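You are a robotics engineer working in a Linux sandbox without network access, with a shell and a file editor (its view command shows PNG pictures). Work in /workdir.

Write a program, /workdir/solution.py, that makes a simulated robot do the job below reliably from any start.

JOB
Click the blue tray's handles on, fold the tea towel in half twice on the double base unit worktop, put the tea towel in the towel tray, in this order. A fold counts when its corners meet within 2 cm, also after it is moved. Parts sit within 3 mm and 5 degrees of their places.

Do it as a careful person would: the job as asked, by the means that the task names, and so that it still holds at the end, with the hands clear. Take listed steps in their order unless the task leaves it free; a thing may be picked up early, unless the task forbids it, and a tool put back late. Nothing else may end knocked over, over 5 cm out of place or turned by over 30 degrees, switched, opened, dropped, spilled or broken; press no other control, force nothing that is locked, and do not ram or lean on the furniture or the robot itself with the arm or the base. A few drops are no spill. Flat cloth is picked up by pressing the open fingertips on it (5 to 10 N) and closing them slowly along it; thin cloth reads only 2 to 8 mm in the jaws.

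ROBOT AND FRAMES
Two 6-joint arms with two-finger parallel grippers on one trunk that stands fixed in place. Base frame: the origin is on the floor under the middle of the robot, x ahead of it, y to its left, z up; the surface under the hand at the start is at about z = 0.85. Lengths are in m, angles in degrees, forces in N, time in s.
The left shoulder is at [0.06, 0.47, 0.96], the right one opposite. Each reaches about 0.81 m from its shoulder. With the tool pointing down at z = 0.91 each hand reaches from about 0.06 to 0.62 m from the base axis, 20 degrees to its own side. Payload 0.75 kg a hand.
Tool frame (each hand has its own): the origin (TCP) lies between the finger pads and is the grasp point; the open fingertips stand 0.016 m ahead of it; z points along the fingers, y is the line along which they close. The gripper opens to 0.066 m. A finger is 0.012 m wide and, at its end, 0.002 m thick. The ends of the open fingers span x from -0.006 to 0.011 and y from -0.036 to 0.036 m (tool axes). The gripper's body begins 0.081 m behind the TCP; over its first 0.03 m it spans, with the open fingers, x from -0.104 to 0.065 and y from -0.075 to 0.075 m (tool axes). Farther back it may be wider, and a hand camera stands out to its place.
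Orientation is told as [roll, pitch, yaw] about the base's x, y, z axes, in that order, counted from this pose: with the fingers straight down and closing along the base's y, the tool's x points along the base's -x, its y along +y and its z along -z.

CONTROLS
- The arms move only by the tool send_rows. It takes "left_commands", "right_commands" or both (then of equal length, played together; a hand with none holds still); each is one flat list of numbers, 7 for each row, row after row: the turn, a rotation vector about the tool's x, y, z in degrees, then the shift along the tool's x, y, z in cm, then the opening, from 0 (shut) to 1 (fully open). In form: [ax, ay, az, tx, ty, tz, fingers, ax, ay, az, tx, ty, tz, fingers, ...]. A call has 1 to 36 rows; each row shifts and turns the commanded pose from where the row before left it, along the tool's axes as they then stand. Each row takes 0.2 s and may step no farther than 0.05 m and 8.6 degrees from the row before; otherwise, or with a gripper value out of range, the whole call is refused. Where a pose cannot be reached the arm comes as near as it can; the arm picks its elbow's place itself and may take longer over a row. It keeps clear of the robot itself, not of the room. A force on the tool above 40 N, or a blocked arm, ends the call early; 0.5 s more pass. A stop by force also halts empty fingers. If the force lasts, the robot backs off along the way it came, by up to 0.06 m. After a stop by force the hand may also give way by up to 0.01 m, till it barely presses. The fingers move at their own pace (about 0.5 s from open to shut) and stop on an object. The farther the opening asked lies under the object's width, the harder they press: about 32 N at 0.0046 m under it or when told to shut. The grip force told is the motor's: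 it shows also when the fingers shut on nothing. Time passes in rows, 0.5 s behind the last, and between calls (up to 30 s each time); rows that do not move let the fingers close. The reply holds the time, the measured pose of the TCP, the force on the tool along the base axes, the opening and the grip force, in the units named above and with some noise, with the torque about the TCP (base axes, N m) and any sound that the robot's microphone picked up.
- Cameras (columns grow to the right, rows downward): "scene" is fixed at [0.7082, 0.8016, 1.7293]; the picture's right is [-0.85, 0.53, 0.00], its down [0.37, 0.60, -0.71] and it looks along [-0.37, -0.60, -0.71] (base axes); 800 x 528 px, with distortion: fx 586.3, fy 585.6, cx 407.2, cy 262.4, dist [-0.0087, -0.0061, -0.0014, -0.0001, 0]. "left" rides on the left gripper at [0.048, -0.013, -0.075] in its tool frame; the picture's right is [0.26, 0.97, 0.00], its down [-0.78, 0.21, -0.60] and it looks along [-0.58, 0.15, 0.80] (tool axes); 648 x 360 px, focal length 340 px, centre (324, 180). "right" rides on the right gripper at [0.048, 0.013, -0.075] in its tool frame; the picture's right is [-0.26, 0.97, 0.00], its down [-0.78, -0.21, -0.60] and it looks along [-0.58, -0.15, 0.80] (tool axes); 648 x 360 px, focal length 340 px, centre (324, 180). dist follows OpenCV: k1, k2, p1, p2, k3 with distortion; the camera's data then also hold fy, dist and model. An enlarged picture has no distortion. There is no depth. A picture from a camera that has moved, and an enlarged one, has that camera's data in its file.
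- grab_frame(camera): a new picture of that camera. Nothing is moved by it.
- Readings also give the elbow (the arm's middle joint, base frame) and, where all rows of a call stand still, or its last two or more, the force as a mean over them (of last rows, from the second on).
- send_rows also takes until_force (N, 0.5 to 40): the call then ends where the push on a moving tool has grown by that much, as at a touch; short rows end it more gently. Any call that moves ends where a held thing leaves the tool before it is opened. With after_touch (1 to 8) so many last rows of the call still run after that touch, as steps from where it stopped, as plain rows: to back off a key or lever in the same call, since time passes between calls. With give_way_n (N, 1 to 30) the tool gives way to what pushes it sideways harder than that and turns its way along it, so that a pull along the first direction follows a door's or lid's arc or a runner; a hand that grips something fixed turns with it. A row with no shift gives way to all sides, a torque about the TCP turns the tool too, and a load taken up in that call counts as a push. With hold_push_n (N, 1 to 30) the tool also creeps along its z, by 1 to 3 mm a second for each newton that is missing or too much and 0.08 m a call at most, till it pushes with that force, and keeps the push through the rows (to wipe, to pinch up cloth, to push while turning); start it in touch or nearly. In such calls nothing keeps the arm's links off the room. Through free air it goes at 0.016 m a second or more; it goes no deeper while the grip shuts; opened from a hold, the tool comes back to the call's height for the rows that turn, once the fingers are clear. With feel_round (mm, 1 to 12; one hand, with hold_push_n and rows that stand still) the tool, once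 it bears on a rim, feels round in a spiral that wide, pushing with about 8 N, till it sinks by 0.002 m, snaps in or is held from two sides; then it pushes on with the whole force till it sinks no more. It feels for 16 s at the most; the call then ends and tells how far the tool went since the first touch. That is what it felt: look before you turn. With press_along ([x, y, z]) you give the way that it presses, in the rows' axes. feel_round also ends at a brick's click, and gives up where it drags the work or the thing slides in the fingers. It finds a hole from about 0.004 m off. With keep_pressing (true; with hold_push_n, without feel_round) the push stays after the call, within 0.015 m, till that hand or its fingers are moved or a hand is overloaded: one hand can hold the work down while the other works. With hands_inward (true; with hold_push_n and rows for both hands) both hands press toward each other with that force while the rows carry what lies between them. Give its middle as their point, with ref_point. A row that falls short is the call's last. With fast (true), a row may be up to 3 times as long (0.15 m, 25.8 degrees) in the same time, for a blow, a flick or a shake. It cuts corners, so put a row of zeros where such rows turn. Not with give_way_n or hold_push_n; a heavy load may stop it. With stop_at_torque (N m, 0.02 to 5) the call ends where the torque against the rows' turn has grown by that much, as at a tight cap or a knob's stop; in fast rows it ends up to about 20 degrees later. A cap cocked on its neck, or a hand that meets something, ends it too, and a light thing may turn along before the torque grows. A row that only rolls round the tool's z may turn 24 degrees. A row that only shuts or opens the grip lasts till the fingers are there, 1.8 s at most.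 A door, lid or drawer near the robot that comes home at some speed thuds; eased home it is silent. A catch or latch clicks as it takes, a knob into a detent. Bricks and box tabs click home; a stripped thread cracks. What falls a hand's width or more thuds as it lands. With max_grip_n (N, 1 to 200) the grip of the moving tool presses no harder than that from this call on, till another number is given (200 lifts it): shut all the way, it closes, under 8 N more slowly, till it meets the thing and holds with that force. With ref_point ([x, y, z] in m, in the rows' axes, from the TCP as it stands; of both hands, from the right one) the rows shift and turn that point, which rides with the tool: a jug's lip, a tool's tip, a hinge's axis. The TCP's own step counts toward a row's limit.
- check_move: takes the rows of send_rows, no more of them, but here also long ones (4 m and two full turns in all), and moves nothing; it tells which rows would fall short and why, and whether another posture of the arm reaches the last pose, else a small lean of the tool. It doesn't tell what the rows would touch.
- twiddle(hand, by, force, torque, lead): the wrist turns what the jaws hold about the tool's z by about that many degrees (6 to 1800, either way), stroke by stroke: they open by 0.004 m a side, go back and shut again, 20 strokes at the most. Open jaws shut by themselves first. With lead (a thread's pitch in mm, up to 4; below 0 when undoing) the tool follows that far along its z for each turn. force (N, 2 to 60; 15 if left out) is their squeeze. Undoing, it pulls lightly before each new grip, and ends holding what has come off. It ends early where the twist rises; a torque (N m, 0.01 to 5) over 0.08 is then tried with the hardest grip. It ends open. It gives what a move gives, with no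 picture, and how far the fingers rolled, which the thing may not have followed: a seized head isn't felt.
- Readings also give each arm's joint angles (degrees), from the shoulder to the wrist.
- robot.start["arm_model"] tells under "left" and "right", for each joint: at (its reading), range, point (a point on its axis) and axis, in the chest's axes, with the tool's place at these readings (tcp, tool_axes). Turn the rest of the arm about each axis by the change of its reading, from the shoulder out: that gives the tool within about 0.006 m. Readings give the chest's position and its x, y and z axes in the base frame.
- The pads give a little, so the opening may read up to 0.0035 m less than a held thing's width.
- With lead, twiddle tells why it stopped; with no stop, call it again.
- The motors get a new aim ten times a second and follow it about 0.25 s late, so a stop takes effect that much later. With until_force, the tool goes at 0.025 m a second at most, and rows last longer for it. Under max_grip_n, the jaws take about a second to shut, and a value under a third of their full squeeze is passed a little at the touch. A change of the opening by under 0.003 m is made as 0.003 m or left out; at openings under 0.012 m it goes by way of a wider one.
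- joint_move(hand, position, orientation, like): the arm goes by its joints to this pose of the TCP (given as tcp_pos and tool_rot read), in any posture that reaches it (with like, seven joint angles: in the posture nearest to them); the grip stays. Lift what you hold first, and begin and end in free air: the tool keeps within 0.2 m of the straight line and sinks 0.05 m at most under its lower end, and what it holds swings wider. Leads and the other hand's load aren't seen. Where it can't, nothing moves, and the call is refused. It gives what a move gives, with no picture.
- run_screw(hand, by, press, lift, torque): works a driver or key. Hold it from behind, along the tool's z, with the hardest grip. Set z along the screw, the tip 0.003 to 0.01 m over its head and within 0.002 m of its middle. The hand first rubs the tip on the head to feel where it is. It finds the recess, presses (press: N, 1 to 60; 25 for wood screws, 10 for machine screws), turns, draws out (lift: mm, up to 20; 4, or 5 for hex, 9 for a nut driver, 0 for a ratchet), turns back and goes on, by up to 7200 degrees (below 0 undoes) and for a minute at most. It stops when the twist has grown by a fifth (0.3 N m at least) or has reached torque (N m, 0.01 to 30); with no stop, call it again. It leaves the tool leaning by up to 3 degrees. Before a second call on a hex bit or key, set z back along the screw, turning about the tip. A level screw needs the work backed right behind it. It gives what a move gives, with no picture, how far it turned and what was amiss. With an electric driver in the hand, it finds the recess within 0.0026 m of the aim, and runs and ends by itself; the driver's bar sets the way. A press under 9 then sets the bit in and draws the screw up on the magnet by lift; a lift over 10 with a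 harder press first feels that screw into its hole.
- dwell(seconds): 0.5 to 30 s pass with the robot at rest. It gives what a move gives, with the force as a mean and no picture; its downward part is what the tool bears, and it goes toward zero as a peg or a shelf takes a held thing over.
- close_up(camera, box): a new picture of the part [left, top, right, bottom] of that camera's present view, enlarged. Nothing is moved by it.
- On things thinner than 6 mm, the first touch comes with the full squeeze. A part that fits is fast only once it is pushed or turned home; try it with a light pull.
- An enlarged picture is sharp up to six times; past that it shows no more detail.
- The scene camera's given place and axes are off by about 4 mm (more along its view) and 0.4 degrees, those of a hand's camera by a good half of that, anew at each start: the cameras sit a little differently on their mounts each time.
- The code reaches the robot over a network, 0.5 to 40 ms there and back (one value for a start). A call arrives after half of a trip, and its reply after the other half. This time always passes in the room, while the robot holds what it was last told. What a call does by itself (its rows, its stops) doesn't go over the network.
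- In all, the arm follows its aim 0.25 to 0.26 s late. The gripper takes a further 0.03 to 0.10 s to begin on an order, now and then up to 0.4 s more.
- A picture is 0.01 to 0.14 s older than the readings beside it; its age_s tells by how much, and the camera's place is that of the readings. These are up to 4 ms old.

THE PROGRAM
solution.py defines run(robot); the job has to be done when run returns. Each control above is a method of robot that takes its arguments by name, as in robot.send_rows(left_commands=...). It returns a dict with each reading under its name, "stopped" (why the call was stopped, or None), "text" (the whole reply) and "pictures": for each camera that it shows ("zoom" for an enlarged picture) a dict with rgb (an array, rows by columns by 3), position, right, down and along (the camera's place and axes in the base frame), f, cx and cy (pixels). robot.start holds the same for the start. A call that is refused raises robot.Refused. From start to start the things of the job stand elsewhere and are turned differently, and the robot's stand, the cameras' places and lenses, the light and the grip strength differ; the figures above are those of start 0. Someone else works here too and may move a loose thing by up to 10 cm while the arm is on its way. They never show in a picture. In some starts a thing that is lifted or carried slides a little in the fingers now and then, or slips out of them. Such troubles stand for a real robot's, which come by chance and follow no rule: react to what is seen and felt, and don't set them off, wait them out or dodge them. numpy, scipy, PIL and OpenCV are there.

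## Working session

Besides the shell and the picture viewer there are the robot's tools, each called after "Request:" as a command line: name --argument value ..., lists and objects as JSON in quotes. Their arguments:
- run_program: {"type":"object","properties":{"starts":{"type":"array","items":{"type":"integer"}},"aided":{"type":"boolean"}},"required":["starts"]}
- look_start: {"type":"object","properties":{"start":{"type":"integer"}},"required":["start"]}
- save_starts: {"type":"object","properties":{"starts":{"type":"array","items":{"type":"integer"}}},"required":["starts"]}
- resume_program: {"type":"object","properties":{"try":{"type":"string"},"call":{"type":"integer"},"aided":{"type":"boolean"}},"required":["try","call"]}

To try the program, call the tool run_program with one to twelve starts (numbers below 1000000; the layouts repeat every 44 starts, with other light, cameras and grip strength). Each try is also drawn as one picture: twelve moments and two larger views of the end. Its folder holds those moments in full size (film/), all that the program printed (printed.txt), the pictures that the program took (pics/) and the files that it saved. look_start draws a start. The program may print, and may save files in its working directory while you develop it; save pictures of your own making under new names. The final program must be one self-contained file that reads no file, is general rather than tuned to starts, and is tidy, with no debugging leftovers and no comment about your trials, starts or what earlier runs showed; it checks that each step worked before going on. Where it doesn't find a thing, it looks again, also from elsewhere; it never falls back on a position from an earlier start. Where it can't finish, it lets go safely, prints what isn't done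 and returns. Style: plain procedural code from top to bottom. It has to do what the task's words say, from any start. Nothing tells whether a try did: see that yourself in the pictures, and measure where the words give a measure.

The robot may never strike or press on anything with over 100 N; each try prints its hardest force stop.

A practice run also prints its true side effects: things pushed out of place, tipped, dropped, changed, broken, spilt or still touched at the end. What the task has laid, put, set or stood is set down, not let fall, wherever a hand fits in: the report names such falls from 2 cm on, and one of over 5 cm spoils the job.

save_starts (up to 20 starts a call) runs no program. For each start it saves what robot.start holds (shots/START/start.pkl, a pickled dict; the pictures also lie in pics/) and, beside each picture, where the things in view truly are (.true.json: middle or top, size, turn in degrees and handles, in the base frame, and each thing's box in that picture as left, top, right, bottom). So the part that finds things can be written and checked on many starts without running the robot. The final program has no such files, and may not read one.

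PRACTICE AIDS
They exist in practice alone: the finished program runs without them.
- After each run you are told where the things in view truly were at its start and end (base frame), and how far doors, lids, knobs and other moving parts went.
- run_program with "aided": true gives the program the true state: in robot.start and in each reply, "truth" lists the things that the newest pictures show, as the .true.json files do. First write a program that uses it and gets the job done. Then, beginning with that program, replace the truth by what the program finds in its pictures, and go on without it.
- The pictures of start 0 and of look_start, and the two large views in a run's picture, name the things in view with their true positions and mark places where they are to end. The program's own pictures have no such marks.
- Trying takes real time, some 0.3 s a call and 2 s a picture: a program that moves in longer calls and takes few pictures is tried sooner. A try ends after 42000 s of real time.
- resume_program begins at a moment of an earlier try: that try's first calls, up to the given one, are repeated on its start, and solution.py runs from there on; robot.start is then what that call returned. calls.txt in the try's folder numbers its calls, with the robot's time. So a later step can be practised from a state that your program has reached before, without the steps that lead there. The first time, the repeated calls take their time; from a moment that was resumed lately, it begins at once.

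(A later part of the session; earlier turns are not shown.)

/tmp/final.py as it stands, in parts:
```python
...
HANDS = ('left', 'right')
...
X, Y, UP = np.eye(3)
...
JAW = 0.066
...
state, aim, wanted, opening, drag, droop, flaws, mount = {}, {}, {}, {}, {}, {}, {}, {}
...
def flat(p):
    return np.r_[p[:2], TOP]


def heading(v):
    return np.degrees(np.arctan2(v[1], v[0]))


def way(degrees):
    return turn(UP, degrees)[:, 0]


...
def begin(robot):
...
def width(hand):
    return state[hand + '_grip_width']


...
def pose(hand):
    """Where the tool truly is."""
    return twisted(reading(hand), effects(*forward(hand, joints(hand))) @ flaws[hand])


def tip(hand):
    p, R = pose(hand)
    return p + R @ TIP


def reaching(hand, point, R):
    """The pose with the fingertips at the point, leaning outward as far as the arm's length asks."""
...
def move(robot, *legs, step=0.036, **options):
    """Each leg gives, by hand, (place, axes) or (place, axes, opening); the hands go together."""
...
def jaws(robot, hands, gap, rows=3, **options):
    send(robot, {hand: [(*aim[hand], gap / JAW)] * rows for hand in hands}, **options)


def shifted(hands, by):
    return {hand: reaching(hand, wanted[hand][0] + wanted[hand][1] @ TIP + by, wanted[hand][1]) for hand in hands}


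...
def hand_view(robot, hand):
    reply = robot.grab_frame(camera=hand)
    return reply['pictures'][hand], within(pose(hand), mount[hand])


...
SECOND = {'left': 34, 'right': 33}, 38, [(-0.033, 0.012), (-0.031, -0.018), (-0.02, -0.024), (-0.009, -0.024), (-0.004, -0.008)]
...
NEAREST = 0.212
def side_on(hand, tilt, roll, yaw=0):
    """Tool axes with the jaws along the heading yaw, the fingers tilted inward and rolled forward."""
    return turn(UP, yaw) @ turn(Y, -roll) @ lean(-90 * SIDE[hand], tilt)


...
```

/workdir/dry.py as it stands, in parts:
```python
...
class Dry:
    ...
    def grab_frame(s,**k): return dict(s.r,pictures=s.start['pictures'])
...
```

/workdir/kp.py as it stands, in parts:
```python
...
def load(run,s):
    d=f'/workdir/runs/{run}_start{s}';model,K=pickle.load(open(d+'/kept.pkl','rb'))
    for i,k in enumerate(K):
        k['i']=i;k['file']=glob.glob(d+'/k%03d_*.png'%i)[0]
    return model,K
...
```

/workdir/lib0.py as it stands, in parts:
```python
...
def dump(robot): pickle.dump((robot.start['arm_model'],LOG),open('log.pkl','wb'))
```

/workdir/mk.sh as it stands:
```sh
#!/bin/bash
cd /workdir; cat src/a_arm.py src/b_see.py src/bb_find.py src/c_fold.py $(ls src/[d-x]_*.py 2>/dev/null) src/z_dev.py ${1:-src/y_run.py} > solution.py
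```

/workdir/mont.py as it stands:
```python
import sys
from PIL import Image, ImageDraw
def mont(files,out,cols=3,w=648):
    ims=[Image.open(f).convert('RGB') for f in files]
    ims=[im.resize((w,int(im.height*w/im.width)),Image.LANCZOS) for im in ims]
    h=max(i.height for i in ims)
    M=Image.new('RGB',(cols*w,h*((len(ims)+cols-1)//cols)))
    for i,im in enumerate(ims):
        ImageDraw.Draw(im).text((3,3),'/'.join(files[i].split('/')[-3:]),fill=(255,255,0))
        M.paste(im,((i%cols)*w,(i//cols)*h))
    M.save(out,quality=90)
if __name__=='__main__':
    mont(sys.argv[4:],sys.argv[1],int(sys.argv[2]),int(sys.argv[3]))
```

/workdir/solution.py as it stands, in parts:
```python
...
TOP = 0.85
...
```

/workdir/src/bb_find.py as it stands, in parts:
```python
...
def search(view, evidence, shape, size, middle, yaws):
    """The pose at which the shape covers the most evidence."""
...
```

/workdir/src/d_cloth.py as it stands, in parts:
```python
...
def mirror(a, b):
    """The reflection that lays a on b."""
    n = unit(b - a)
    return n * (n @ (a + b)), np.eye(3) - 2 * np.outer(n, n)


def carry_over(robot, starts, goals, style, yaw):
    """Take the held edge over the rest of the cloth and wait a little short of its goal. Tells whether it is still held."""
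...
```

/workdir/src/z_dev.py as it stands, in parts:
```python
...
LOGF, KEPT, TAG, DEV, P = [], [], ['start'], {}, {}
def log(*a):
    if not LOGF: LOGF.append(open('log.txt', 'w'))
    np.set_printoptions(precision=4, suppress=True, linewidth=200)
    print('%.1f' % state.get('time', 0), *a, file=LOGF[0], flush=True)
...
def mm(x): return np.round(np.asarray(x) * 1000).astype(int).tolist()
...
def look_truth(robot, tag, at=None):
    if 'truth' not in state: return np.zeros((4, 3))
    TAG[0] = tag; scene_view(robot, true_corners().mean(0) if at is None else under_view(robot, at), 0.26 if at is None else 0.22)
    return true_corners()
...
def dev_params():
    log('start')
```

View /workdir/v/m.png

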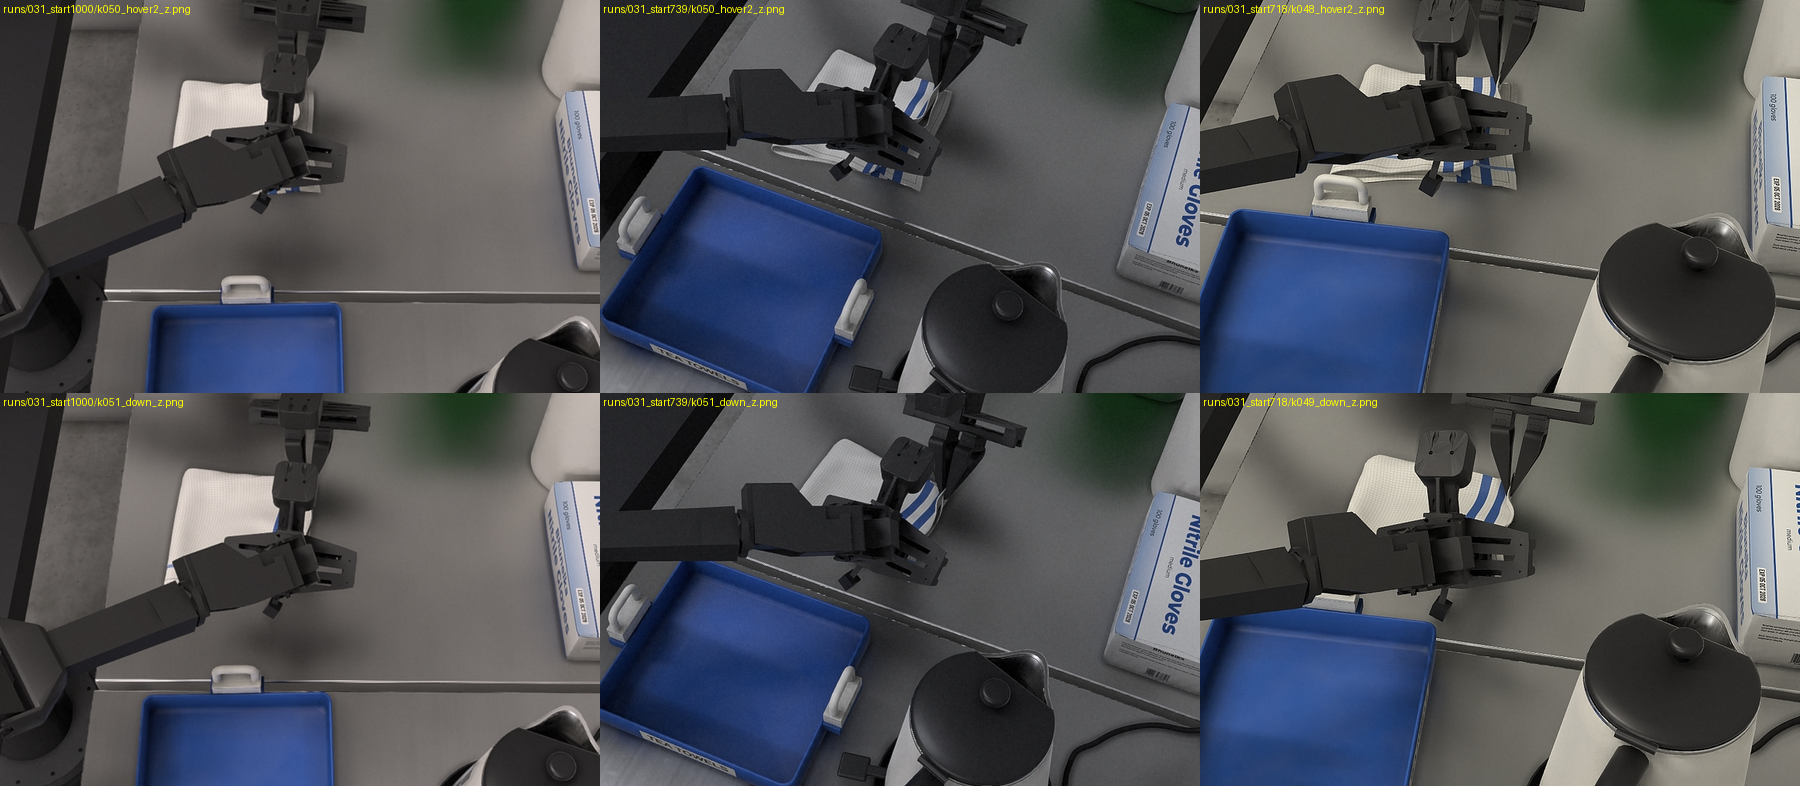

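```bash
cd /workdir && cat > reg2.py <<'E'
import numpy as np,pickle,glob,re
R=np.load('/tmp/dec.npy');cols='mx my ex ey m1x m1y m2x m2y hx hy tex tey dnx dny fallx fally plx ply trx trz lagx lagy yaw free'.split()
c={k:R[:,i].copy() for i,k in enumerate(cols)}
c['mx'][17:]-=4;c['my'][17:]-=1
ds=sorted(sum([glob.glob('runs/%s_*'%a) for a in ('028','030','031')],[]))
out=[]
for i,d in enumerate(ds):
    m,K=pickle.load(open(d+'/kept.pkl','rb'))
    k=[k for k in K if k['tag']=='far2'][0]; cam=k['camera'][0]
    t=[t for t in k['truth'] if t['name']=='tea towel'][0]; C=np.array(t['own_corners'])
    k0=[k for k in K if k['tag']=='start'][-1]; C0=np.array([t for t in k0['truth'] if t['name']=='tea towel'][0]['own_corners'])
    v=(C[0]-cam); v=v[:2]/-v[2]
    L=open(d+'/log.txt').read(); t2=re.search(r'far vs truth (\[.*?\]) under (\[.*?\])',L)
    out.append((v[1],'%s view %s off %s  far %s under %s  z0 %.0f  d %s miss %d %d'%(d[5:].ljust(14),v.round(2),(k['offset'][:2]*1000).round(),t2[1],t2[2],1000*(C[0,2]-0.85),(1000*(C[0]-C0.mean(0))[:2]).round(),c['mx'][i],c['my'][i])))
for _,s in sorted(out): print(s)
E
python reg2.py
```

```text
028_start622   view [-0.2  -1.01] off [6. 8.]  far [0, -1] under [1, -3]  z0 3  d [ 113. -158.] miss -1 0
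031_start727   view [-0.17 -0.9 ] off [  4. -14.]  far [3, -4] under [0, -4]  z0 3  d [ 106. -172.] miss -3 -4
028_start3     view [-0.24 -0.84] off [-9. -4.]  far [0, -4] under [0, -1]  z0 4  d [ 107. -152.] miss -6 -6
031_start745   view [-0.13 -0.82] off [ 1. 10.]  far [1, -2] under [1, -2]  z0 1  d [  47. -165.] miss -4 1
028_start645   view [ 0.08 -0.78] off [-1.  6.]  far [1, -2] under [2, 0]  z0 2  d [125. -98.] miss 0 -2
028_start192   view [-0.13 -0.77] off [-7.  8.]  far [0, -4] under [1, 0]  z0 2  d [ 148. -158.] miss -4 1
028_start600   view [-0.16 -0.69] off [ -4. -11.]  far [1, -4] under [-2, -8]  z0 4  d [  86. -160.] miss -3 -6
028_start335   view [0.8  0.21] off [ 4. -3.]  far [2, -1] under [4, -2]  z0 2  d [  87. -129.] miss 0 1
031_start706   view [0.7  0.32] off [ 4. -6.]  far [0, 0] under [0, -2]  z0 3  d [  87. -155.] miss -2 2
030_start1004  view [0.36 0.44] off [0. 8.]  far [2, -1] under [-1, -3]  z0 3  d [  75. -162.] miss -3 -1
028_start526   view [-0.27  0.46] off [ 6. 18.]  far [0, -3] under [-4, 0]  z0 4  d [  79. -166.] miss -8 1
028_start611   view [0.51 0.52] off [  9. -14.]  far [0, -2] under [2, 1]  z0 1  d [ 115. -112.] miss 2 -2
030_start1009  view [0.16 0.53] off [-4. 10.]  far [1, -2] under [-6, -3]  z0 1  d [  50. -163.] miss -7 0
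031_start1009  view [0.16 0.53] off [-4. 10.]  far [1, -3] under [-2, -5]  z0 3  d [  54. -162.] miss -6 2
030_start1000  view [-0.01  0.54] off [12.  8.]  far [2, -3] under [1, -4]  z0 1  d [ 36. -75.] miss -2 -4
031_start1000  view [-0.01  0.54] off [12.  8.]  far [1, -2] under [1, -2]  z0 3  d [ 37. -76.] miss 1 2
030_start1011  view [0.06 0.59] off [-4.  2.]  far [2, -3] under [1, -4]  z0 2  d [  52. -146.] miss -6 1
031_start1011  view [0.06 0.6 ] off [-4.  2.]  far [1, -1] under [-1, -3]  z0 1  d [  54. -138.] miss -8 3
031_start739   view [-0.22  0.61] off [ 6. -9.]  far [0, 0] under [0, -1]  z0 3  d [  89. -157.] miss -5 -5
028_start633   view [-0.03  0.81] off [ 4. -1.]  far [0, -2] under [0, 2]  z0 3  d [ 100. -155.] miss -4 0
028_start49    view [-0.07  0.83] off [-4. -8.]  far [2, 0] under [3, 0]  z0 3  d [ 101. -154.] miss 1 1
031_start720   view [0.13 0.89] off [ -2. -11.]  far [0, -1] under [0, -3]  z0 3  d [ 145. -157.] miss -4 -3
030_start1003  view [-0.1   0.96] off [  1. -20.]  far [0, -1] under [2, -5]  z0 3  d [  95. -139.] miss -1 -6
031_start1003  view [-0.1   0.96] off [  1. -20.]  far [0, -1] under [1, -1]  z0 3  d [  95. -138.] miss 0 4
031_start718   view [-0.08  0.96] off [4. 3.]  far [0, -4] under [0, -4]  z0 1  d [ 121. -123.] miss -6 -4
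028_start97    view [-0.05  1.  ] off [-2.  9.]  far [1, -3] under [5, 2]  z0 2  d [  79. -161.] miss 0 5
028_start656   view [-0.39  1.03] off [ 5. -3.]  far [2, -2] under [3, -3]  z0 4  d [ 37. -87.] miss 2 -4
031_start733   view [-0.04  1.04] off [ 4. -0.]  far [1, -2] under [0, -2]  z0 4  d [124. -88.] miss -3 -5
031_start711   view [-0.21  1.4 ] off [ -7. -37.]  far [3, -8] under [6, -9]  z0 5  d [ 88. -41.] miss 1 -5
```

```bash
cd /workdir && cat res2.py; echo ----; cat res3.py; echo ----; cat mkres.sh; echo ----; sed -n 140,182p runs/031_start739/calls.txt | cut -c1-110; grep -E "take2|under|shut|TAB2|take3" runs/031_start739/log.txt | cut -c1-140
```

```text
def resume(robot, run):
    model, kept = pickle.load(open('/workdir/runs/%s_start%s/kept.pkl' % (run, re.search(r'start(\d+)', os.getcwd()).group(1)), 'rb'))
    robot.start['pictures'] = {c: robot.grab_frame(camera=c)['pictures'][c] for c in ('scene', 'left', 'right')}
    robot.start['arm_model'] = model
    begin(robot); dev_params()
    flaws.update(kept[-1]['flaws']); mount.update(kept[-1]['mount']); DEV['offset'] = kept[-1]['offset']
    state['truth'] = robot.grab_frame(camera='scene').get('truth')
    for hand in HANDS:
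        wanted[hand] = pose(hand)
        if width(hand) < 0.01: opening[hand] = 0.
    return kept


PATHS = dict(
    A=[(0.5, 0.46), (0.65, 0.43), (0.74, 0.345), (0.82, 0.27), (0.88, 0.19), (0.94, 0.113)],
    B=[(0.5, 0.49), (0.65, 0.465), (0.78, 0.38), (0.86, 0.28), (0.91, 0.2), (0.955, 0.12)],
    C=[(0.5, 0.44), (0.6, 0.39), (0.7, 0.31), (0.78, 0.25), (0.86, 0.175), (0.92, 0.11)],
    D=[(0.5, 0.53), (0.6, 0.51), (0.7, 0.42), (0.8, 0.3), (0.87, 0.2), (0.94, 0.113)])


def run(robot):
    resume(robot, '025')
    tilts, roll, _ = SECOND
    tab = np.array([-0.019, -0.016, 0])
    move(robot, shifted(HANDS, (NEAREST - tip('right')[0]) * X + 0.005 * UP), step=0.015)
    starts = {hand: tip(hand) for hand in HANDS}
    for name in P['order']:
        c = look_truth(robot, 'start' + name)
        pair, target = starts['right'] + tab + P['lag2'] * X, c[[0, 3]].mean(0)
        crease = mirror(pair, target)
        yaw = heading(-crease[1] @ X)
        goals = {hand: crease[0] + crease[1] @ starts[hand] - P['flop2'] * X for hand in HANDS}
        length = np.mean([np.linalg.norm(flat(goals[hand]) - flat(starts[hand])) for hand in starts])
        def leg(s, z, roll=0):
            return {hand: reaching(hand, flat(starts[hand] + s * (goals[hand] - starts[hand])) + z * length * UP, side_on(hand, tilts[hand], roll, yaw * s)) for hand in starts}
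        up = [(0.04, 0.11, roll), (0.2, 0.27, roll), (0.3, 0.35, roll), (0.4, 0.43, 26)]
        move(robot, *[leg(*p) for p in up], step=0.022)
        out = []
        path = PATHS[name] + [(0.978, 0.076), (1, 0.037), (1.025, 0.037)]
        for p in path:
            move(robot, leg(*p), step=0.022)
            d = look_truth(robot, name)
            out.append(tuple(mm((d - c)[[0, 3], :2].mean(0))))
        log(name, 'L %.0f yaw %.1f' % (length * 1000, yaw), out, 'tip-low', mm(tip('right') - d[[0, 3]].mean(0)))
        move(robot, *[leg(*p) for p in (up + PATHS['A'])[::-1]], leg(0, (starts['right'][2] - TOP) / length, roll), step=0.022)
----


def resume(robot, src):
    model, kept = pickle.load(open(src + '/kept.pkl', 'rb'))
    robot.start['pictures'] = {c: robot.grab_frame(camera=c)['pictures'][c] for c in ('scene', 'left', 'right')}
    robot.start['arm_model'] = model
    begin(robot)
    flaws.update(kept[-1]['flaws']); mount.update(kept[-1]['mount']); DEV['offset'] = kept[-1]['offset']
    state['truth'] = robot.grab_frame(camera='scene').get('truth')
    for hand in HANDS: wanted[hand] = pose(hand)
    return truth('double base unit worktop')[0]['top'][0] - 0.35 + DEV['offset'][0]


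def run(robot):
    edge = resume(robot, '/workdir/runs/022_start' + re.search(r'start(\d+)', os.getcwd()).group(1))
    P.update(tilt3=15, roll3=25, side=1, over3=0.026, press=6)
    P.update(eval(open('/workdir/pp.txt').read()))
    tray = find_tray(robot)[0]
    axes = np.array([[0, -1, 0], [-1, 0, 0], [0, 0, 1.]])
    best = np.r_[true_corners().mean(0)[:2] - axes[:2, :2] @ PACKET_CORNER, TOP + 4 * PLY], axes
    finish(robot, best, tray, edge)


----
#!/bin/bash
cd /workdir; (cat ${1:-res3.py}; sed -n '/^def finish/,$p' src/y_run.py) > /tmp/resrun.py; ./mk.sh /tmp/resrun.py
----
140 209.9 s send_rows
141 209.9 s close_up
142 215.8 s send_rows
143 215.9 s close_up
144 216.8 s send_rows
145 218.1 s send_rows
146 218.1 s close_up
147 225.1 s send_rows
148 227.0 s send_rows
149 227.7 s send_rows
150 233.1 s send_rows
151 233.1 s close_up
152 233.2 s close_up
153 233.6 s close_up
154 233.9 s close_up
155 237.7 s send_rows
156 237.7 s close_up
157 239.2 s send_rows
158 246.6 s send_rows
159 247.9 s send_rows
160 253.3 s send_rows
161 253.3 s close_up
162 259.3 s send_rows
163 259.3 s grab_frame
164 260.4 s send_rows
165 261.5 s send_rows
166 263.5 s send_rows
167 265.8 s send_rows
168 267.5 s send_rows
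169 267.5 s close_up
170 271.3 s send_rows
171 271.3 s close_up
172 275.2 s send_rows
173 275.3 s close_up
174 275.6 s close_up
175 278.0 s send_rows
176 281.3 s send_rows
177 284.1 s send_rows
178 284.1 s close_up
179 285.4 s send_rows
180 287.9 s send_rows
181 292.1 s send_rows
182 292.1 s close_up
131.7    under l err [1, 0, -1] F [-2, 4, 1] w 0.0659 r err [-2, -1, -1] F [-1, -4, 1] w 0.0635 
137.7    shut l err [0, 1, -1] F [-1, 1, 1] w 0.0017 r err [2, 0, 3] F [1, 0, 2] w 0.0018 
199.2 LOOK take2 left 0.78 vs scene [3, 0, 0]
199.2 LOOK take2 right 0.91 vs scene [1, 1, -3]
202.0    under l err [0, 1, -2] F [-2, 4, 1] w 0.0659 r err [-1, -1, -2] F [-1, -4, 4] w 0.0660 
208.0    shut l err [1, -1, 2] F [0, 0, 2] w 0.0024 r err [4, 0, 4] F [0, 0, 3] w 0.0024 
209.9 TAB2 0.92 plain [-21, -18, 0] far end lag [7, 6, 0] free length 353 true (tool) [[3, -1, -14], [11, 0, -26]] far vs truth [0, 0] under
259.3 LOOK take3 right 0.96 vs scene [-3, 0, -2]
261.5    under r err [1, -1, -1] F [0, -8, 2] w 0.0660 
267.5    shut r err [2, 1, 6] F [0, 0, 2] w 0.0036 
```

```bash
cd /workdir && sed -n 128,140p runs/031_start739/calls.txt | tr '\n' ';'; cat > res4.py <<'E'


def resume(robot, run):
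    model, kept = pickle.load(open('/workdir/runs/%s_start%s/kept.pkl' % (run, re.search(r'start(\d+)', os.getcwd()).group(1)), 'rb'))
    robot.start['pictures'] = {c: robot.grab_frame(camera=c)['pictures'][c] for c in ('scene', 'left', 'right')}
    robot.start['arm_model'] = model
    begin(robot); dev_params()
    flaws.update(kept[-1]['flaws']); mount.update(kept[-1]['mount']); DEV['offset'] = kept[-1]['offset']
    state['truth'] = robot.grab_frame(camera='scene').get('truth')
    for hand in HANDS:
        wanted[hand] = pose(hand)
        if width(hand) < 0.01: opening[hand] = 0.
    return kept


def run(robot):
    resume(robot, '031')
    P.update(dl=(0, 0, 0), first=False, z=0.008, gap=0.014)
    P.update(dict(@@))
    move(robot, shifted(HANDS, (NEAREST - tip('right')[0]) * X + 0.005 * UP), step=0.015)
    starts = {hand: tip(hand) for hand in HANDS}
    c = look_truth(robot, 'start')
    pair, target = starts['right'] + np.array([-0.019, -0.017, 0]) + 0.006 * X, c[[0, 3]].mean(0)
    crease = mirror(pair, target)
    yaw = heading(-crease[1] @ X)
    goals = {hand: crease[0] + crease[1] @ starts[hand] + 0.0005 * X for hand in HANDS}
    goals['left'] = goals['left'] + P['dl']
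    carry_over(robot, starts, goals, SECOND, yaw)

    def leg(x, z, gap, hands=HANDS):
        return {hand: (*reaching(hand, flat(goals[hand]) + (x + gap / 2) * way(yaw) + (0.005 + z) * UP, side_on(hand, SECOND[0][hand], 0, yaw)), gap / JAW) for hand in hands}

    def see(tag):
        d = look_truth(robot, tag)
        log(tag, 'low', mm((d - c)[[0, 3], :2].mean(0)), 'top-goal', mm(d[1:3] - flat(goals['right'])), 'miss', mm(d[1:3].mean(0) - d[[0, 3]].mean(0)), 'hands', [mm(tip(h) - flat(goals[h])) for h in HANDS])
        if P.get('pics'): hand_view(robot, 'right'); hand_view(robot, 'left')

    log(P, 'yaw %.1f' % yaw)
    see('hover')
    move(robot, leg(-0.008, 0.022, 0), step=0.01)
    move(robot, leg(0, P['z'], 0), step=0.006)
    see('down')
    g = P['gap']
    for hands in (['left'], ['right']) if P['first'] else (HANDS,):
        jaws(robot, hands, g, 4)
        see('open')
        move(robot, leg(0.02, 0.043, g, hands), step=0.008)
        move(robot, shifted(hands, 0.03 * UP))
        see('gone')
E
cat > ex.sh <<'E'
#!/bin/bash
cd /workdir; sed "s/@@/$2/" $1 > /tmp/resrun.py; ./mk.sh /tmp/resrun.py
E
chmod +x ex.sh; ./ex.sh res4.py "pics=True"
```

```text
128 184.8 s send_rows;129 186.1 s send_rows;130 192.5 s send_rows;131 192.6 s close_up;132 199.2 s send_rows;133 199.2 s grab_frame;134 199.5 s grab_frame;135 200.9 s send_rows;136 202.0 s send_rows;137 203.7 s send_rows;138 206.3 s send_rows;139 208.0 s send_rows;140 209.9 s send_rows;
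```

Request:
resume_program --try "031_start739" --call 139 --aided true

```text
start 739: the program ran to its end; ended at 227 s after 24 calls; force stops 0; side effects: none; picture: runs/032_start739/film.png
truly, at the start (base frame, m): towel tray middle [0.434, -0.261, 0.876], turned 0.0 degrees; tray handle middle [0.379, -0.271, 0.877], turned -4.0 degrees; tray handle middle [0.469, -0.271, 0.877], turned 4.0 degrees; tea towel middle [0.475, 0.077, 0.851], its own corners [[0.302, 0.261, 0.855], [0.329, -0.102, 0.854], [0.629, -0.095, 0.852], [0.603, 0.267, 0.851]], 100% lying open; double base unit worktop top [0.598, 0.235, 0.85], turned -90.0 degrees; cloth tray top [0.434, -0.261, 0.854], turned 0.0 degrees; kettle switch middle [0.6, -0.319, 0.888], turned to 0.0 degrees (shut 0.0, open 14.0); kettle lid middle [0.709, -0.304, 1.065], turned to -0.0 degrees (shut 0.0, open 82.0); mug middle [0.59, -0.49, 0.897], turned -120.0 degrees
truly, at the end (base frame, m): towel tray middle [0.434, -0.261, 0.876], turned 0.0 degrees; tray handle middle [0.306, -0.261, 0.913], turned 0.0 degrees; tray handle middle [0.562, -0.261, 0.913], turned 0.0 degrees; tea towel middle [0.473, 0.008, 0.855], its own corners [[0.56, -0.072, 0.851], [0.56, -0.062, 0.857], [0.562, -0.076, 0.859], [0.552, -0.061, 0.851]], 29% lying open; double base unit worktop top [0.598, 0.235, 0.85], turned -90.0 degrees; cloth tray top [0.434, -0.261, 0.854], turned 0.0 degrees; kettle switch middle [0.6, -0.319, 0.888], turned to 0.0 degrees (shut 0.0, open 14.0); box of nitrile gloves middle [0.86, 0.02, 0.883], turned -90.0 degrees; kettle base middle [0.71, -0.3, 0.861], turned -110.0 degrees; electric kettle middle [0.699, -0.33, 0.964], turned -110.0 degrees; kitchen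 roll middle [0.85, 0.2, 0.965], turned -90.0 degrees; kettle lid middle [0.709, -0.304, 1.065], turned to -0.0 degrees (shut 0.0, open 82.0); kettle base cord middle [0.862, -0.188, 0.877]; kettle base plug middle [0.938, -0.13, 1.02], turned -90.0 degrees; food waste caddy middle [0.73, 0.43, 0.944], turned -90.0 degrees; food waste caddy lid middle [0.729, 0.43, 1.045], turned to -0.0 degrees (shut 0.0, open 108.0)
truly, parts that move: kettle switch turns from 0 (shut) to 14 (open) degrees: 0 at the start, 0 to 0 on the way, 0 at the end; kettle lid turns from 0 (shut) to 82 (open) degrees: -0 at the start, -0 to -0 on the way, -0 at the end; food waste caddy lid turns from 0 (shut) to 108 (open) degrees: -0 at the start, -0 to -0 on the way, -0 at the end; food waste caddy handle turns from -94 (shut) to 94 (open) degrees: -94 at the start, -94 to -94 on the way, -94 at the end; right double base unit door turns from 0 (shut) to 108 (open) degrees: 0 at the start, 0 to 0 on the way, 0 at the end; left double base unit door turns from 0 (shut) to 108 (open) degrees: 0 at the start, 0 to 0 on the way, 0 at the end; top drawer slides from 0 (shut) to 565 (open) mm: 0 at the start, 0 to 0 on the way, 0 at the end
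```

```bash
cd /workdir && cat runs/032_start739/log.txt | cut -c1-200; python mont.py v/m.png 2 760 runs/032_start739/k*_{hover,down}_[rl].png; ./ex.sh res4.py "dl=(0.006,0,0)"
```

```text
208.0 start
215.2 {'dl': (0, 0, 0), 'first': False, 'z': 0.008, 'gap': 0.014, 'pics': True} yaw -9.5
215.2 hover low [4, 4] top-goal [[-24, -6, 43], [-27, -19, 50]] miss [-40, 3, 45] hands [[-24, 1, 34], [-24, 4, 34]]
217.4 down low [5, 2] top-goal [[0, -8, 22], [-1, -21, 29]] miss [-15, 3, 24] hands [[-2, 0, 10], [0, 1, 13]]
224.4 open low [5, 3] top-goal [[7, -8, 23], [6, -21, 32]] miss [-9, 2, 26] hands [[-3, 1, 7], [2, 1, 13]]
227.1 gone low [5, 3] top-goal [[19, -12, 7], [21, -26, 9]] miss [5, -3, 7] hands [[27, -3, 77], [28, -5, 69]]
```

View /workdir/v/m.png

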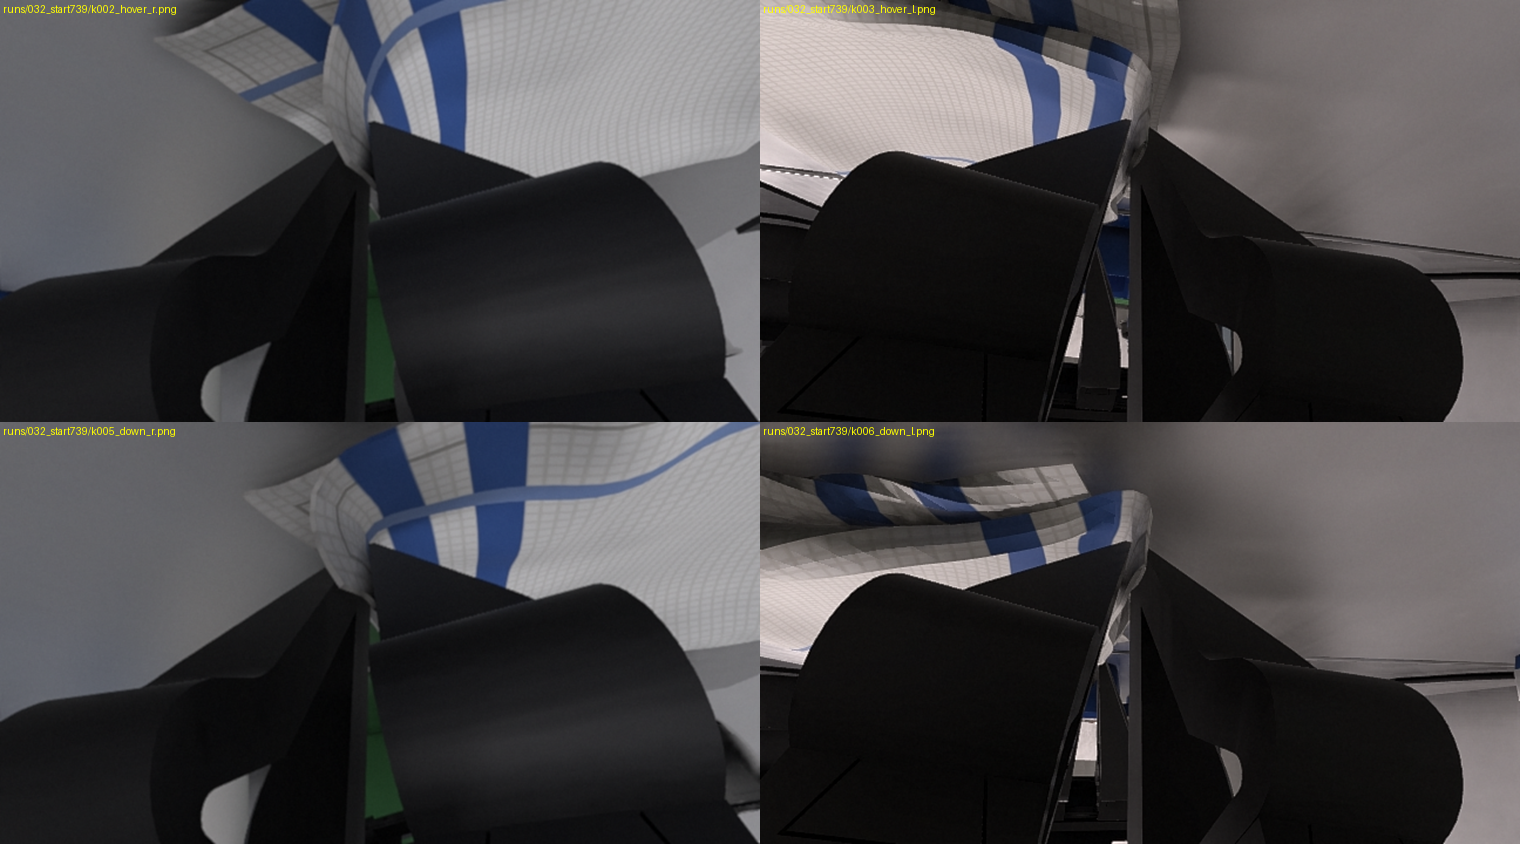

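Request:
resume_program --try "031_start739" --call 139 --aided true

```text
start 739: the program ran to its end; ended at 227 s after 16 calls; force stops 0; side effects: none; picture: runs/033_start739/film.png
truly, at the start (base frame, m): towel tray middle [0.434, -0.261, 0.876], turned 0.0 degrees; tray handle middle [0.379, -0.271, 0.877], turned -4.0 degrees; tray handle middle [0.469, -0.271, 0.877], turned 4.0 degrees; tea towel middle [0.475, 0.077, 0.851], its own corners [[0.302, 0.261, 0.855], [0.329, -0.102, 0.854], [0.629, -0.095, 0.852], [0.603, 0.267, 0.851]], 100% lying open; double base unit worktop top [0.598, 0.235, 0.85], turned -90.0 degrees; cloth tray top [0.434, -0.261, 0.854], turned 0.0 degrees; kettle switch middle [0.6, -0.319, 0.888], turned to 0.0 degrees (shut 0.0, open 14.0); kettle lid middle [0.709, -0.304, 1.065], turned to -0.0 degrees (shut 0.0, open 82.0); mug middle [0.59, -0.49, 0.897], turned -120.0 degrees
truly, at the end (base frame, m): towel tray middle [0.434, -0.261, 0.876], turned 0.0 degrees; tray handle middle [0.306, -0.261, 0.913], turned 0.0 degrees; tray handle middle [0.562, -0.261, 0.913], turned 0.0 degrees; tea towel middle [0.475, 0.009, 0.855], its own corners [[0.559, -0.072, 0.851], [0.561, -0.063, 0.856], [0.563, -0.077, 0.858], [0.551, -0.061, 0.851]], 29% lying open; cloth tray top [0.434, -0.261, 0.854], turned 0.0 degrees; kettle switch middle [0.6, -0.319, 0.888], turned to 0.0 degrees (shut 0.0, open 14.0); box of nitrile gloves middle [0.86, 0.02, 0.883], turned -90.0 degrees; kettle base middle [0.71, -0.3, 0.861], turned -110.0 degrees; kitchen roll middle [0.85, 0.2, 0.965], turned -90.0 degrees; electric kettle middle [0.699, -0.33, 0.964], turned -110.0 degrees; kettle lid middle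 [0.709, -0.304, 1.065], turned to -0.0 degrees (shut 0.0, open 82.0); kettle base cord middle [0.862, -0.188, 0.877]; kettle base plug middle [0.938, -0.13, 1.02], turned -90.0 degrees; food waste caddy middle [0.73, 0.43, 0.944], turned -90.0 degrees; food waste caddy lid middle [0.729, 0.43, 1.045], turned to -0.0 degrees (shut 0.0, open 108.0); steel mixing bowl middle [0.43, 0.44, 0.912], turned -90.0 degrees
truly, parts that move: kettle switch turns from 0 (shut) to 14 (open) degrees: 0 at the start, 0 to 0 on the way, 0 at the end; kettle lid turns from 0 (shut) to 82 (open) degrees: -0 at the start, -0 to -0 on the way, -0 at the end; right double base unit door turns from 0 (shut) to 108 (open) degrees: 0 at the start, 0 to 0 on the way, 0 at the end; top drawer slides from 0 (shut) to 565 (open) mm: 0 at the start, 0 to 0 on the way, 0 at the end; food waste caddy lid turns from 0 (shut) to 108 (open) degrees: -0 at the start, -0 to -0 on the way, -0 at the end
```

```bash
cd /workdir && ./mk.sh && cat > reg3.py <<'E'
import numpy as np,pickle,glob,re,itertools
import solution as S
from solution import *
R=np.load('/tmp/dec.npy');cols='mx my ex ey m1x m1y m2x m2y hx hy tex tey dnx dny fallx fally plx ply trx trz lagx lagy yaw free'.split()
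c={k:R[:,i].copy() for i,k in enumerate(cols)}
c['mx'][17:]-=4;c['my'][17:]-=1
ds=sorted(sum([glob.glob('runs/%s_*'%a) for a in ('028','030','031')],[]))
def C(k): return np.array([t for t in k['truth'] if t['name']=='tea towel'][0]['own_corners'])+k['offset']
def tips(m,k):
    S.state.update(k['state']);S.state['arm_model']=m;S.flaws.update(k['flaws']); return tip('right'),tip('left'),pose('right')[1]
rows=[]
for i,d in enumerate(ds):
    m,K=pickle.load(open(d+'/kept.pkl','rb'))
    t2=[k for k in K if k['tag']=='turned' and k['cam']=='zoom'][-1]; far=[k for k in K if k['tag']=='far2'][0]
    dn=[k for k in K if k['tag']=='down'][-1]; f2=[k for k in K if k['tag']=='fold2'][0]
    r,l,Rr=tips(m,far); a=C(t2); b=C(far); rd,ld,Rd=tips(m,dn); e=C(f2)
    strip=heading(a[[0,3]].mean(0)-a[1:3].mean(0))
    row=[1000*(a[1:3,1].mean()-r[1]),1000*(a[1:3,2].mean()-TOP),1000*(b[1:3,1].mean()-r[1]),1000*(C(dn)[1:3,1].mean()-rd[1]),1000*(e[1:3,1].mean()-rd[1]),1000*(e[1:3,0].mean()-rd[0]),strip,1000*(l[1]-r[1]),1000*np.linalg.norm((ld-rd)[:2]),1000*(a[2,1]-a[1,1]),1000*(a[2,0]-a[1,0]),1000*(r[1])]
    rows.append(row); print(d[5:].ljust(14),*['%6.1f'%v for v in row],'| %5.1f %5.1f %5.1f'%(c['ply'][i],c['yaw'][i],c['tey'][i]))
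rows=np.array(rows); n='pre prez held down fin finx strip sep sepd dy dx ry'.split()
print(' '*14,*['%6s'%v for v in n]);print('sd'.ljust(14),*['%6.1f'%v for v in rows.std(0)])
c.update({k:rows[:,i] for i,k in enumerate(n)})
def loo(y,names):
    A=np.c_[np.ones(len(y)),*[c[n]-c[n].mean() for n in names]]
    H=A@np.linalg.pinv(A);r=(y-H@y)/(1-np.diag(H))
    return np.sqrt((r**2).mean()),np.linalg.lstsq(A,y,rcond=None)[0].round(2)
for tgt,cand in (('held',['pre','prez','strip','sep','dy','dx','plx','ply','ry']),('fin',['pre','prez','strip','sep','sepd','dy','dx','plx','ply','yaw','ry']),('fin',['held','yaw','sep','sepd','plx']),('fin',['down','yaw','sep','sepd','plx','finx'])):
    res=sorted([(loo(c[tgt],n)[0],n) for k in range(4) for n in itertools.combinations(cand,k)])
    print(tgt,'sd %.1f'%c[tgt].std(),*['| %.2f %s %s'%(e,n,loo(c[tgt],n)[1]) for e,n in res[:3]])
E
python reg3.py
```

```text
028_start192    -19.3   -4.0  -15.8  -14.4  -18.9   18.9   -5.7  109.7  108.8  -15.0   -8.0   49.0 | -18.0  -9.1   1.9
028_start3      -21.5   -4.5  -17.5  -16.2  -20.7   18.9   -5.4  108.2  109.5  -16.0   -6.0   -1.1 | -17.0  -8.8  -1.9
028_start335    -14.9   -4.0  -10.4  -12.4  -16.9   16.7   -2.5  104.4  102.1  -10.0   -7.0  -43.3 | -15.0  -7.1  -0.6
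028_start49     -16.6   -6.5  -12.1  -13.3  -17.3   17.5   -5.8  109.6  109.7  -15.0   -6.0  -16.5 | -18.0  -7.1   2.6
028_start526    -17.6   -5.5  -16.1  -14.4  -21.9   16.4   -6.6  105.2  103.6  -20.0   -8.0  -32.3 | -20.0 -11.8   1.6
028_start600    -14.1   -3.0  -12.6  -15.5  -19.5   19.1   -4.1  104.9  101.5  -14.0   -6.0  -22.5 | -17.0  -7.2  -1.5
028_start611    -21.3   -4.0  -18.3  -14.4  -21.4   19.4   -2.6  102.2  100.1  -16.0   -7.0  -41.7 | -16.0  -6.9  -4.7
028_start622    -16.8   -5.0  -10.8   -9.1  -20.1   20.3   -5.3  107.5  104.1  -12.0   -6.0    1.3 | -16.0  -7.7  -3.1
028_start633    -19.8   -6.0  -17.3  -15.1  -23.1   16.7   -4.2  102.7   97.6  -17.0   -6.0  -19.5 | -19.0  -6.3  -3.7
028_start645    -16.9   -4.5  -13.4  -13.0  -21.5   21.2   -5.8  104.3  100.9  -11.0   -8.0  -31.6 | -18.0  -9.6  -1.9
028_start656    -16.3   -5.5  -13.8  -13.2  -20.7   21.1   -6.3  108.0  104.9  -16.0   -6.0  -29.0 | -16.0 -11.1  -2.5
028_start97     -12.3   -5.5  -10.3   -9.3  -13.3   18.7   -4.4  108.7  106.8   -9.0   -8.0   -3.6 | -15.0  -8.7   3.8
030_start1000   -15.1   -3.5  -12.6  -11.3  -18.8   16.3   -4.3  105.8  104.1  -11.0   -4.0  -33.8 | -14.0  -7.8  -3.3
030_start1003   -18.9   -6.5  -16.4  -16.2  -22.2   18.3   -5.0  108.7  106.2  -11.0   -3.0  -29.0 | -16.0  -8.2  -5.3
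030_start1004   -13.3   -5.0  -10.8  -13.0  -17.5   16.2   -3.2  109.6  107.9  -14.0   -4.0  -25.9 | -16.0  -5.2  -1.0
030_start1009   -14.5   -4.0  -12.5  -13.1  -17.1   17.2   -2.9  107.6  106.9  -10.0   -5.0  -20.9 | -16.0  -5.8   0.1
030_start1011   -14.6   -4.0  -10.1  -12.3  -16.8   16.7   -3.5  108.3  106.2   -9.0   -7.0  -39.7 | -17.0  -7.0   1.3
031_start1000   -14.2   -5.0  -10.7   -9.4  -13.9   18.9   -5.0  109.5  108.4  -12.0   -6.0  -35.2 | -17.0  -7.3   4.8
031_start1003   -14.1   -5.5  -12.1  -12.6  -15.1   18.9   -2.4  113.5  111.0  -11.0   -5.0  -47.5 | -17.0  -1.3   1.3
031_start1009   -14.7   -4.0  -10.7  -11.6  -17.6   15.7   -3.7  108.2  106.0  -13.0   -4.0  -19.1 | -19.0  -5.9   2.2
031_start1011   -13.9   -4.5  -10.4  -10.6  -16.1   16.5   -3.2  110.6  109.5   -8.0   -7.0  -40.0 | -17.0  -3.8   1.8
031_start706    -16.4   -4.0  -12.4  -13.7  -18.7   19.3   -4.4  106.4  104.6  -12.0   -7.0  -11.5 | -19.0  -5.7   1.3
031_start711    -15.2   -5.0  -12.7  -12.5  -20.0   18.4   -4.0  102.1  100.4  -16.0   -4.0  -31.5 | -18.0  -4.4  -0.8
031_start718    -17.0   -2.5  -12.0  -13.0  -17.5   18.3   -3.6  102.4  100.2  -11.0   -5.0   58.9 | -16.0  -4.1  -0.2
031_start720    -21.5   -4.0  -17.5  -17.5  -22.0   18.2   -4.6  103.8  101.5  -14.0   -7.0   30.3 | -19.0  -7.7  -1.5
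031_start727    -14.7   -2.5  -11.2  -13.6  -21.1   14.2   -6.5  109.2  106.7  -11.0   -8.0  -10.7 | -17.0 -14.2  -2.4
031_start733    -17.2   -4.0  -13.2  -13.5  -22.0   17.1   -4.8  102.2   99.7  -11.0   -7.0  -27.7 | -17.0  -9.4  -4.0
031_start739    -20.8   -7.0  -16.8  -15.3  -23.8   17.2   -5.3  103.8  100.9  -13.0   -4.0  -28.7 | -18.0  -9.3  -4.1
031_start745    -13.1   -4.5   -9.1   -8.8  -16.8   16.2   -5.2  107.4  102.7   -9.0   -5.0  -15.0 | -15.0  -8.1   0.7
                  pre   prez   held   down    fin   finx  strip    sep   sepd     dy     dx     ry
sd                2.6    1.1    2.6    2.2    2.7    1.6    1.2    2.9    3.6    2.8    1.4   25.2
held sd 2.6 | 0.99 ('pre', 'dy', 'ry') [-1.309e+01  8.400e-01  2.000e-01  1.000e-02] | 1.01 ('pre', 'dy') [-13.09   0.8    0.21] | 1.03 ('pre', 'dy', 'plx') [-13.09   0.78   0.25  -0.1 ]
fin sd 2.7 | 1.52 ('pre', 'strip', 'sepd') [-19.05   0.56   0.66   0.3 ] | 1.54 ('pre', 'sepd', 'yaw') [-19.05   0.58   0.26   0.31] | 1.65 ('pre', 'strip', 'sep') [-19.05   0.53   0.68   0.32]
fin sd 2.7 | 1.49 ('held', 'yaw', 'sepd') [-19.05   0.58   0.31   0.27] | 1.60 ('held', 'yaw', 'sep') [-19.05   0.56   0.32   0.29] | 1.65 ('held', 'sepd') [-19.05   0.65   0.29]
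fin sd 2.7 | 1.52 ('down', 'yaw', 'sepd') [-19.05   0.68   0.34   0.31] | 1.62 ('down', 'sepd', 'plx') [-19.05   0.8    0.34   0.27] | 1.64 ('down', 'yaw', 'sep') [-19.05   0.65   0.36   0.34]
```

```bash
cd /workdir && cat >> reg3.py <<'E'
import json
L=[]
for d in ds:
    s=open(d+'/log.txt').read()
    L.append(sum([json.loads(re.findall(r'LOOK %s %s \S+ vs scene (\[.*?\])'%(t,h),s)[-1]) for t in ('take2','take1') for h in ('right','left')],[]))
L=np.array(L,float); names='rx ry_ rz lx ly lz r1x r1y r1z l1x l1y l1z'.split()
c.update({k:L[:,i] for i,k in enumerate(names)}); print(dict(zip(names,zip(L.mean(0).round(1).tolist(),L.std(0).round(1).tolist()))))
c['al']=c['mx']*0.48-c['my']*0.88; c['err']=c['pre']-c['ply']
cand=names+['sep','yaw','plx','ply','lagx','lagy']
for tgt in ('err','my','mx','al'):
  for kk in (1,2,3,4):
    res=sorted([(loo(c[tgt],n)[0],n) for n in itertools.combinations(cand,kk)])
    print(tgt,'sd %.1f'%c[tgt].std(),*['| %.2f %s %s'%(e,n,loo(c[tgt],n)[1]) for e,n in res[:2]])
pickle.dump(c,open('/tmp/c.pkl','wb'))
E
python reg3.py | tail -17
```

```text
{'rx': (-0.1, 1.9), 'ry_': (0.7, 1.8), 'rz': (-0.6, 1.0), 'lx': (2.3, 2.2), 'ly': (-0.7, 2.2), 'lz': (0.3, 1.6), 'r1x': (0.9, 1.3), 'r1y': (-0.1, 1.9), 'r1z': (-0.1, 0.9), 'l1x': (-1.1, 1.0), 'l1y': (0.2, 1.8), 'l1z': (0.0, 0.7)}
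err sd 2.4 | 2.22 ('rz',) [0.56 1.3 ] | 2.39 ('r1z',) [0.56 1.15]
err sd 2.4 | 2.14 ('rz', 'ply') [ 0.56  1.48 -0.53] | 2.18 ('rz', 'lx') [0.56 1.23 0.27]
err sd 2.4 | 2.11 ('rz', 'lx', 'ply') [ 0.56  1.41  0.29 -0.55] | 2.13 ('rz', 'ply', 'lagy') [ 0.56  1.44 -0.62 -0.12]
err sd 2.4 | 2.08 ('rz', 'lx', 'sep', 'ply') [ 0.56  1.13  0.34  0.22 -0.57] | 2.09 ('rz', 'yaw', 'ply', 'lagy') [ 0.56  1.38  0.27 -0.67 -0.16]
my sd 3.2 | 2.47 ('ry_',) [-1.14 -1.2 ] | 2.93 ('sep',) [-1.14  0.55]
my sd 3.2 | 2.48 ('ry_', 'sep') [-1.14 -1.03  0.22] | 2.49 ('ry_', 'ply') [-1.14 -1.22 -0.3 ]
my sd 3.2 | 2.41 ('ly', 'sep', 'yaw') [-1.14 -0.82  0.84  0.4 ] | 2.48 ('ry_', 'ply', 'lagy') [-1.14 -1.19 -0.42 -0.13]
my sd 3.2 | 2.33 ('ry_', 'yaw', 'plx', 'lagy') [-1.14 -1.09  0.4  -0.38 -0.27] | 2.35 ('ly', 'sep', 'yaw', 'ply') [-1.14 -0.86  0.89  0.41 -0.48]
mx sd 2.9 | 2.78 ('r1y',) [-2.72  0.72] | 2.91 ('rx',) [-2.72 -0.57]
mx sd 2.9 | 2.66 ('r1y', 'r1z') [-2.72  1.01  1.45] | 2.78 ('r1y', 'ply') [-2.72  0.64  0.36]
mx sd 2.9 | 2.60 ('r1y', 'r1z', 'ply') [-2.72  0.94  1.46  0.37] | 2.62 ('ry_', 'r1y', 'r1z') [-2.72 -0.33  1.22  1.51]
mx sd 2.9 | 2.57 ('r1y', 'r1z', 'l1z', 'ply') [-2.72  1.1   1.41  1.19  0.41] | 2.57 ('ly', 'r1y', 'r1z', 'sep') [-2.72 -0.43  1.29  1.38  0.43]
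al sd 3.2 | 2.41 ('ry_',) [-0.31  1.21] | 2.75 ('r1y',) [-0.31  0.95]
al sd 3.2 | 2.32 ('ry_', 'ply') [-0.31  1.24  0.57] | 2.44 ('ry_', 'lagy') [-0.31  1.18  0.1 ]
al sd 3.2 | 2.25 ('ry_', 'ply', 'lagy') [-0.31  1.21  0.7   0.14] | 2.31 ('ry_', 'ply', 'lagx') [-0.31  1.13  0.68  0.27]
al sd 3.2 | 2.24 ('ry_', 'yaw', 'ply', 'lagy') [-0.31  1.1  -0.24  0.74  0.18] | 2.26 ('ry_', 'sep', 'ply', 'lagy') [-0.31  1.04 -0.22  0.75  0.16]
```

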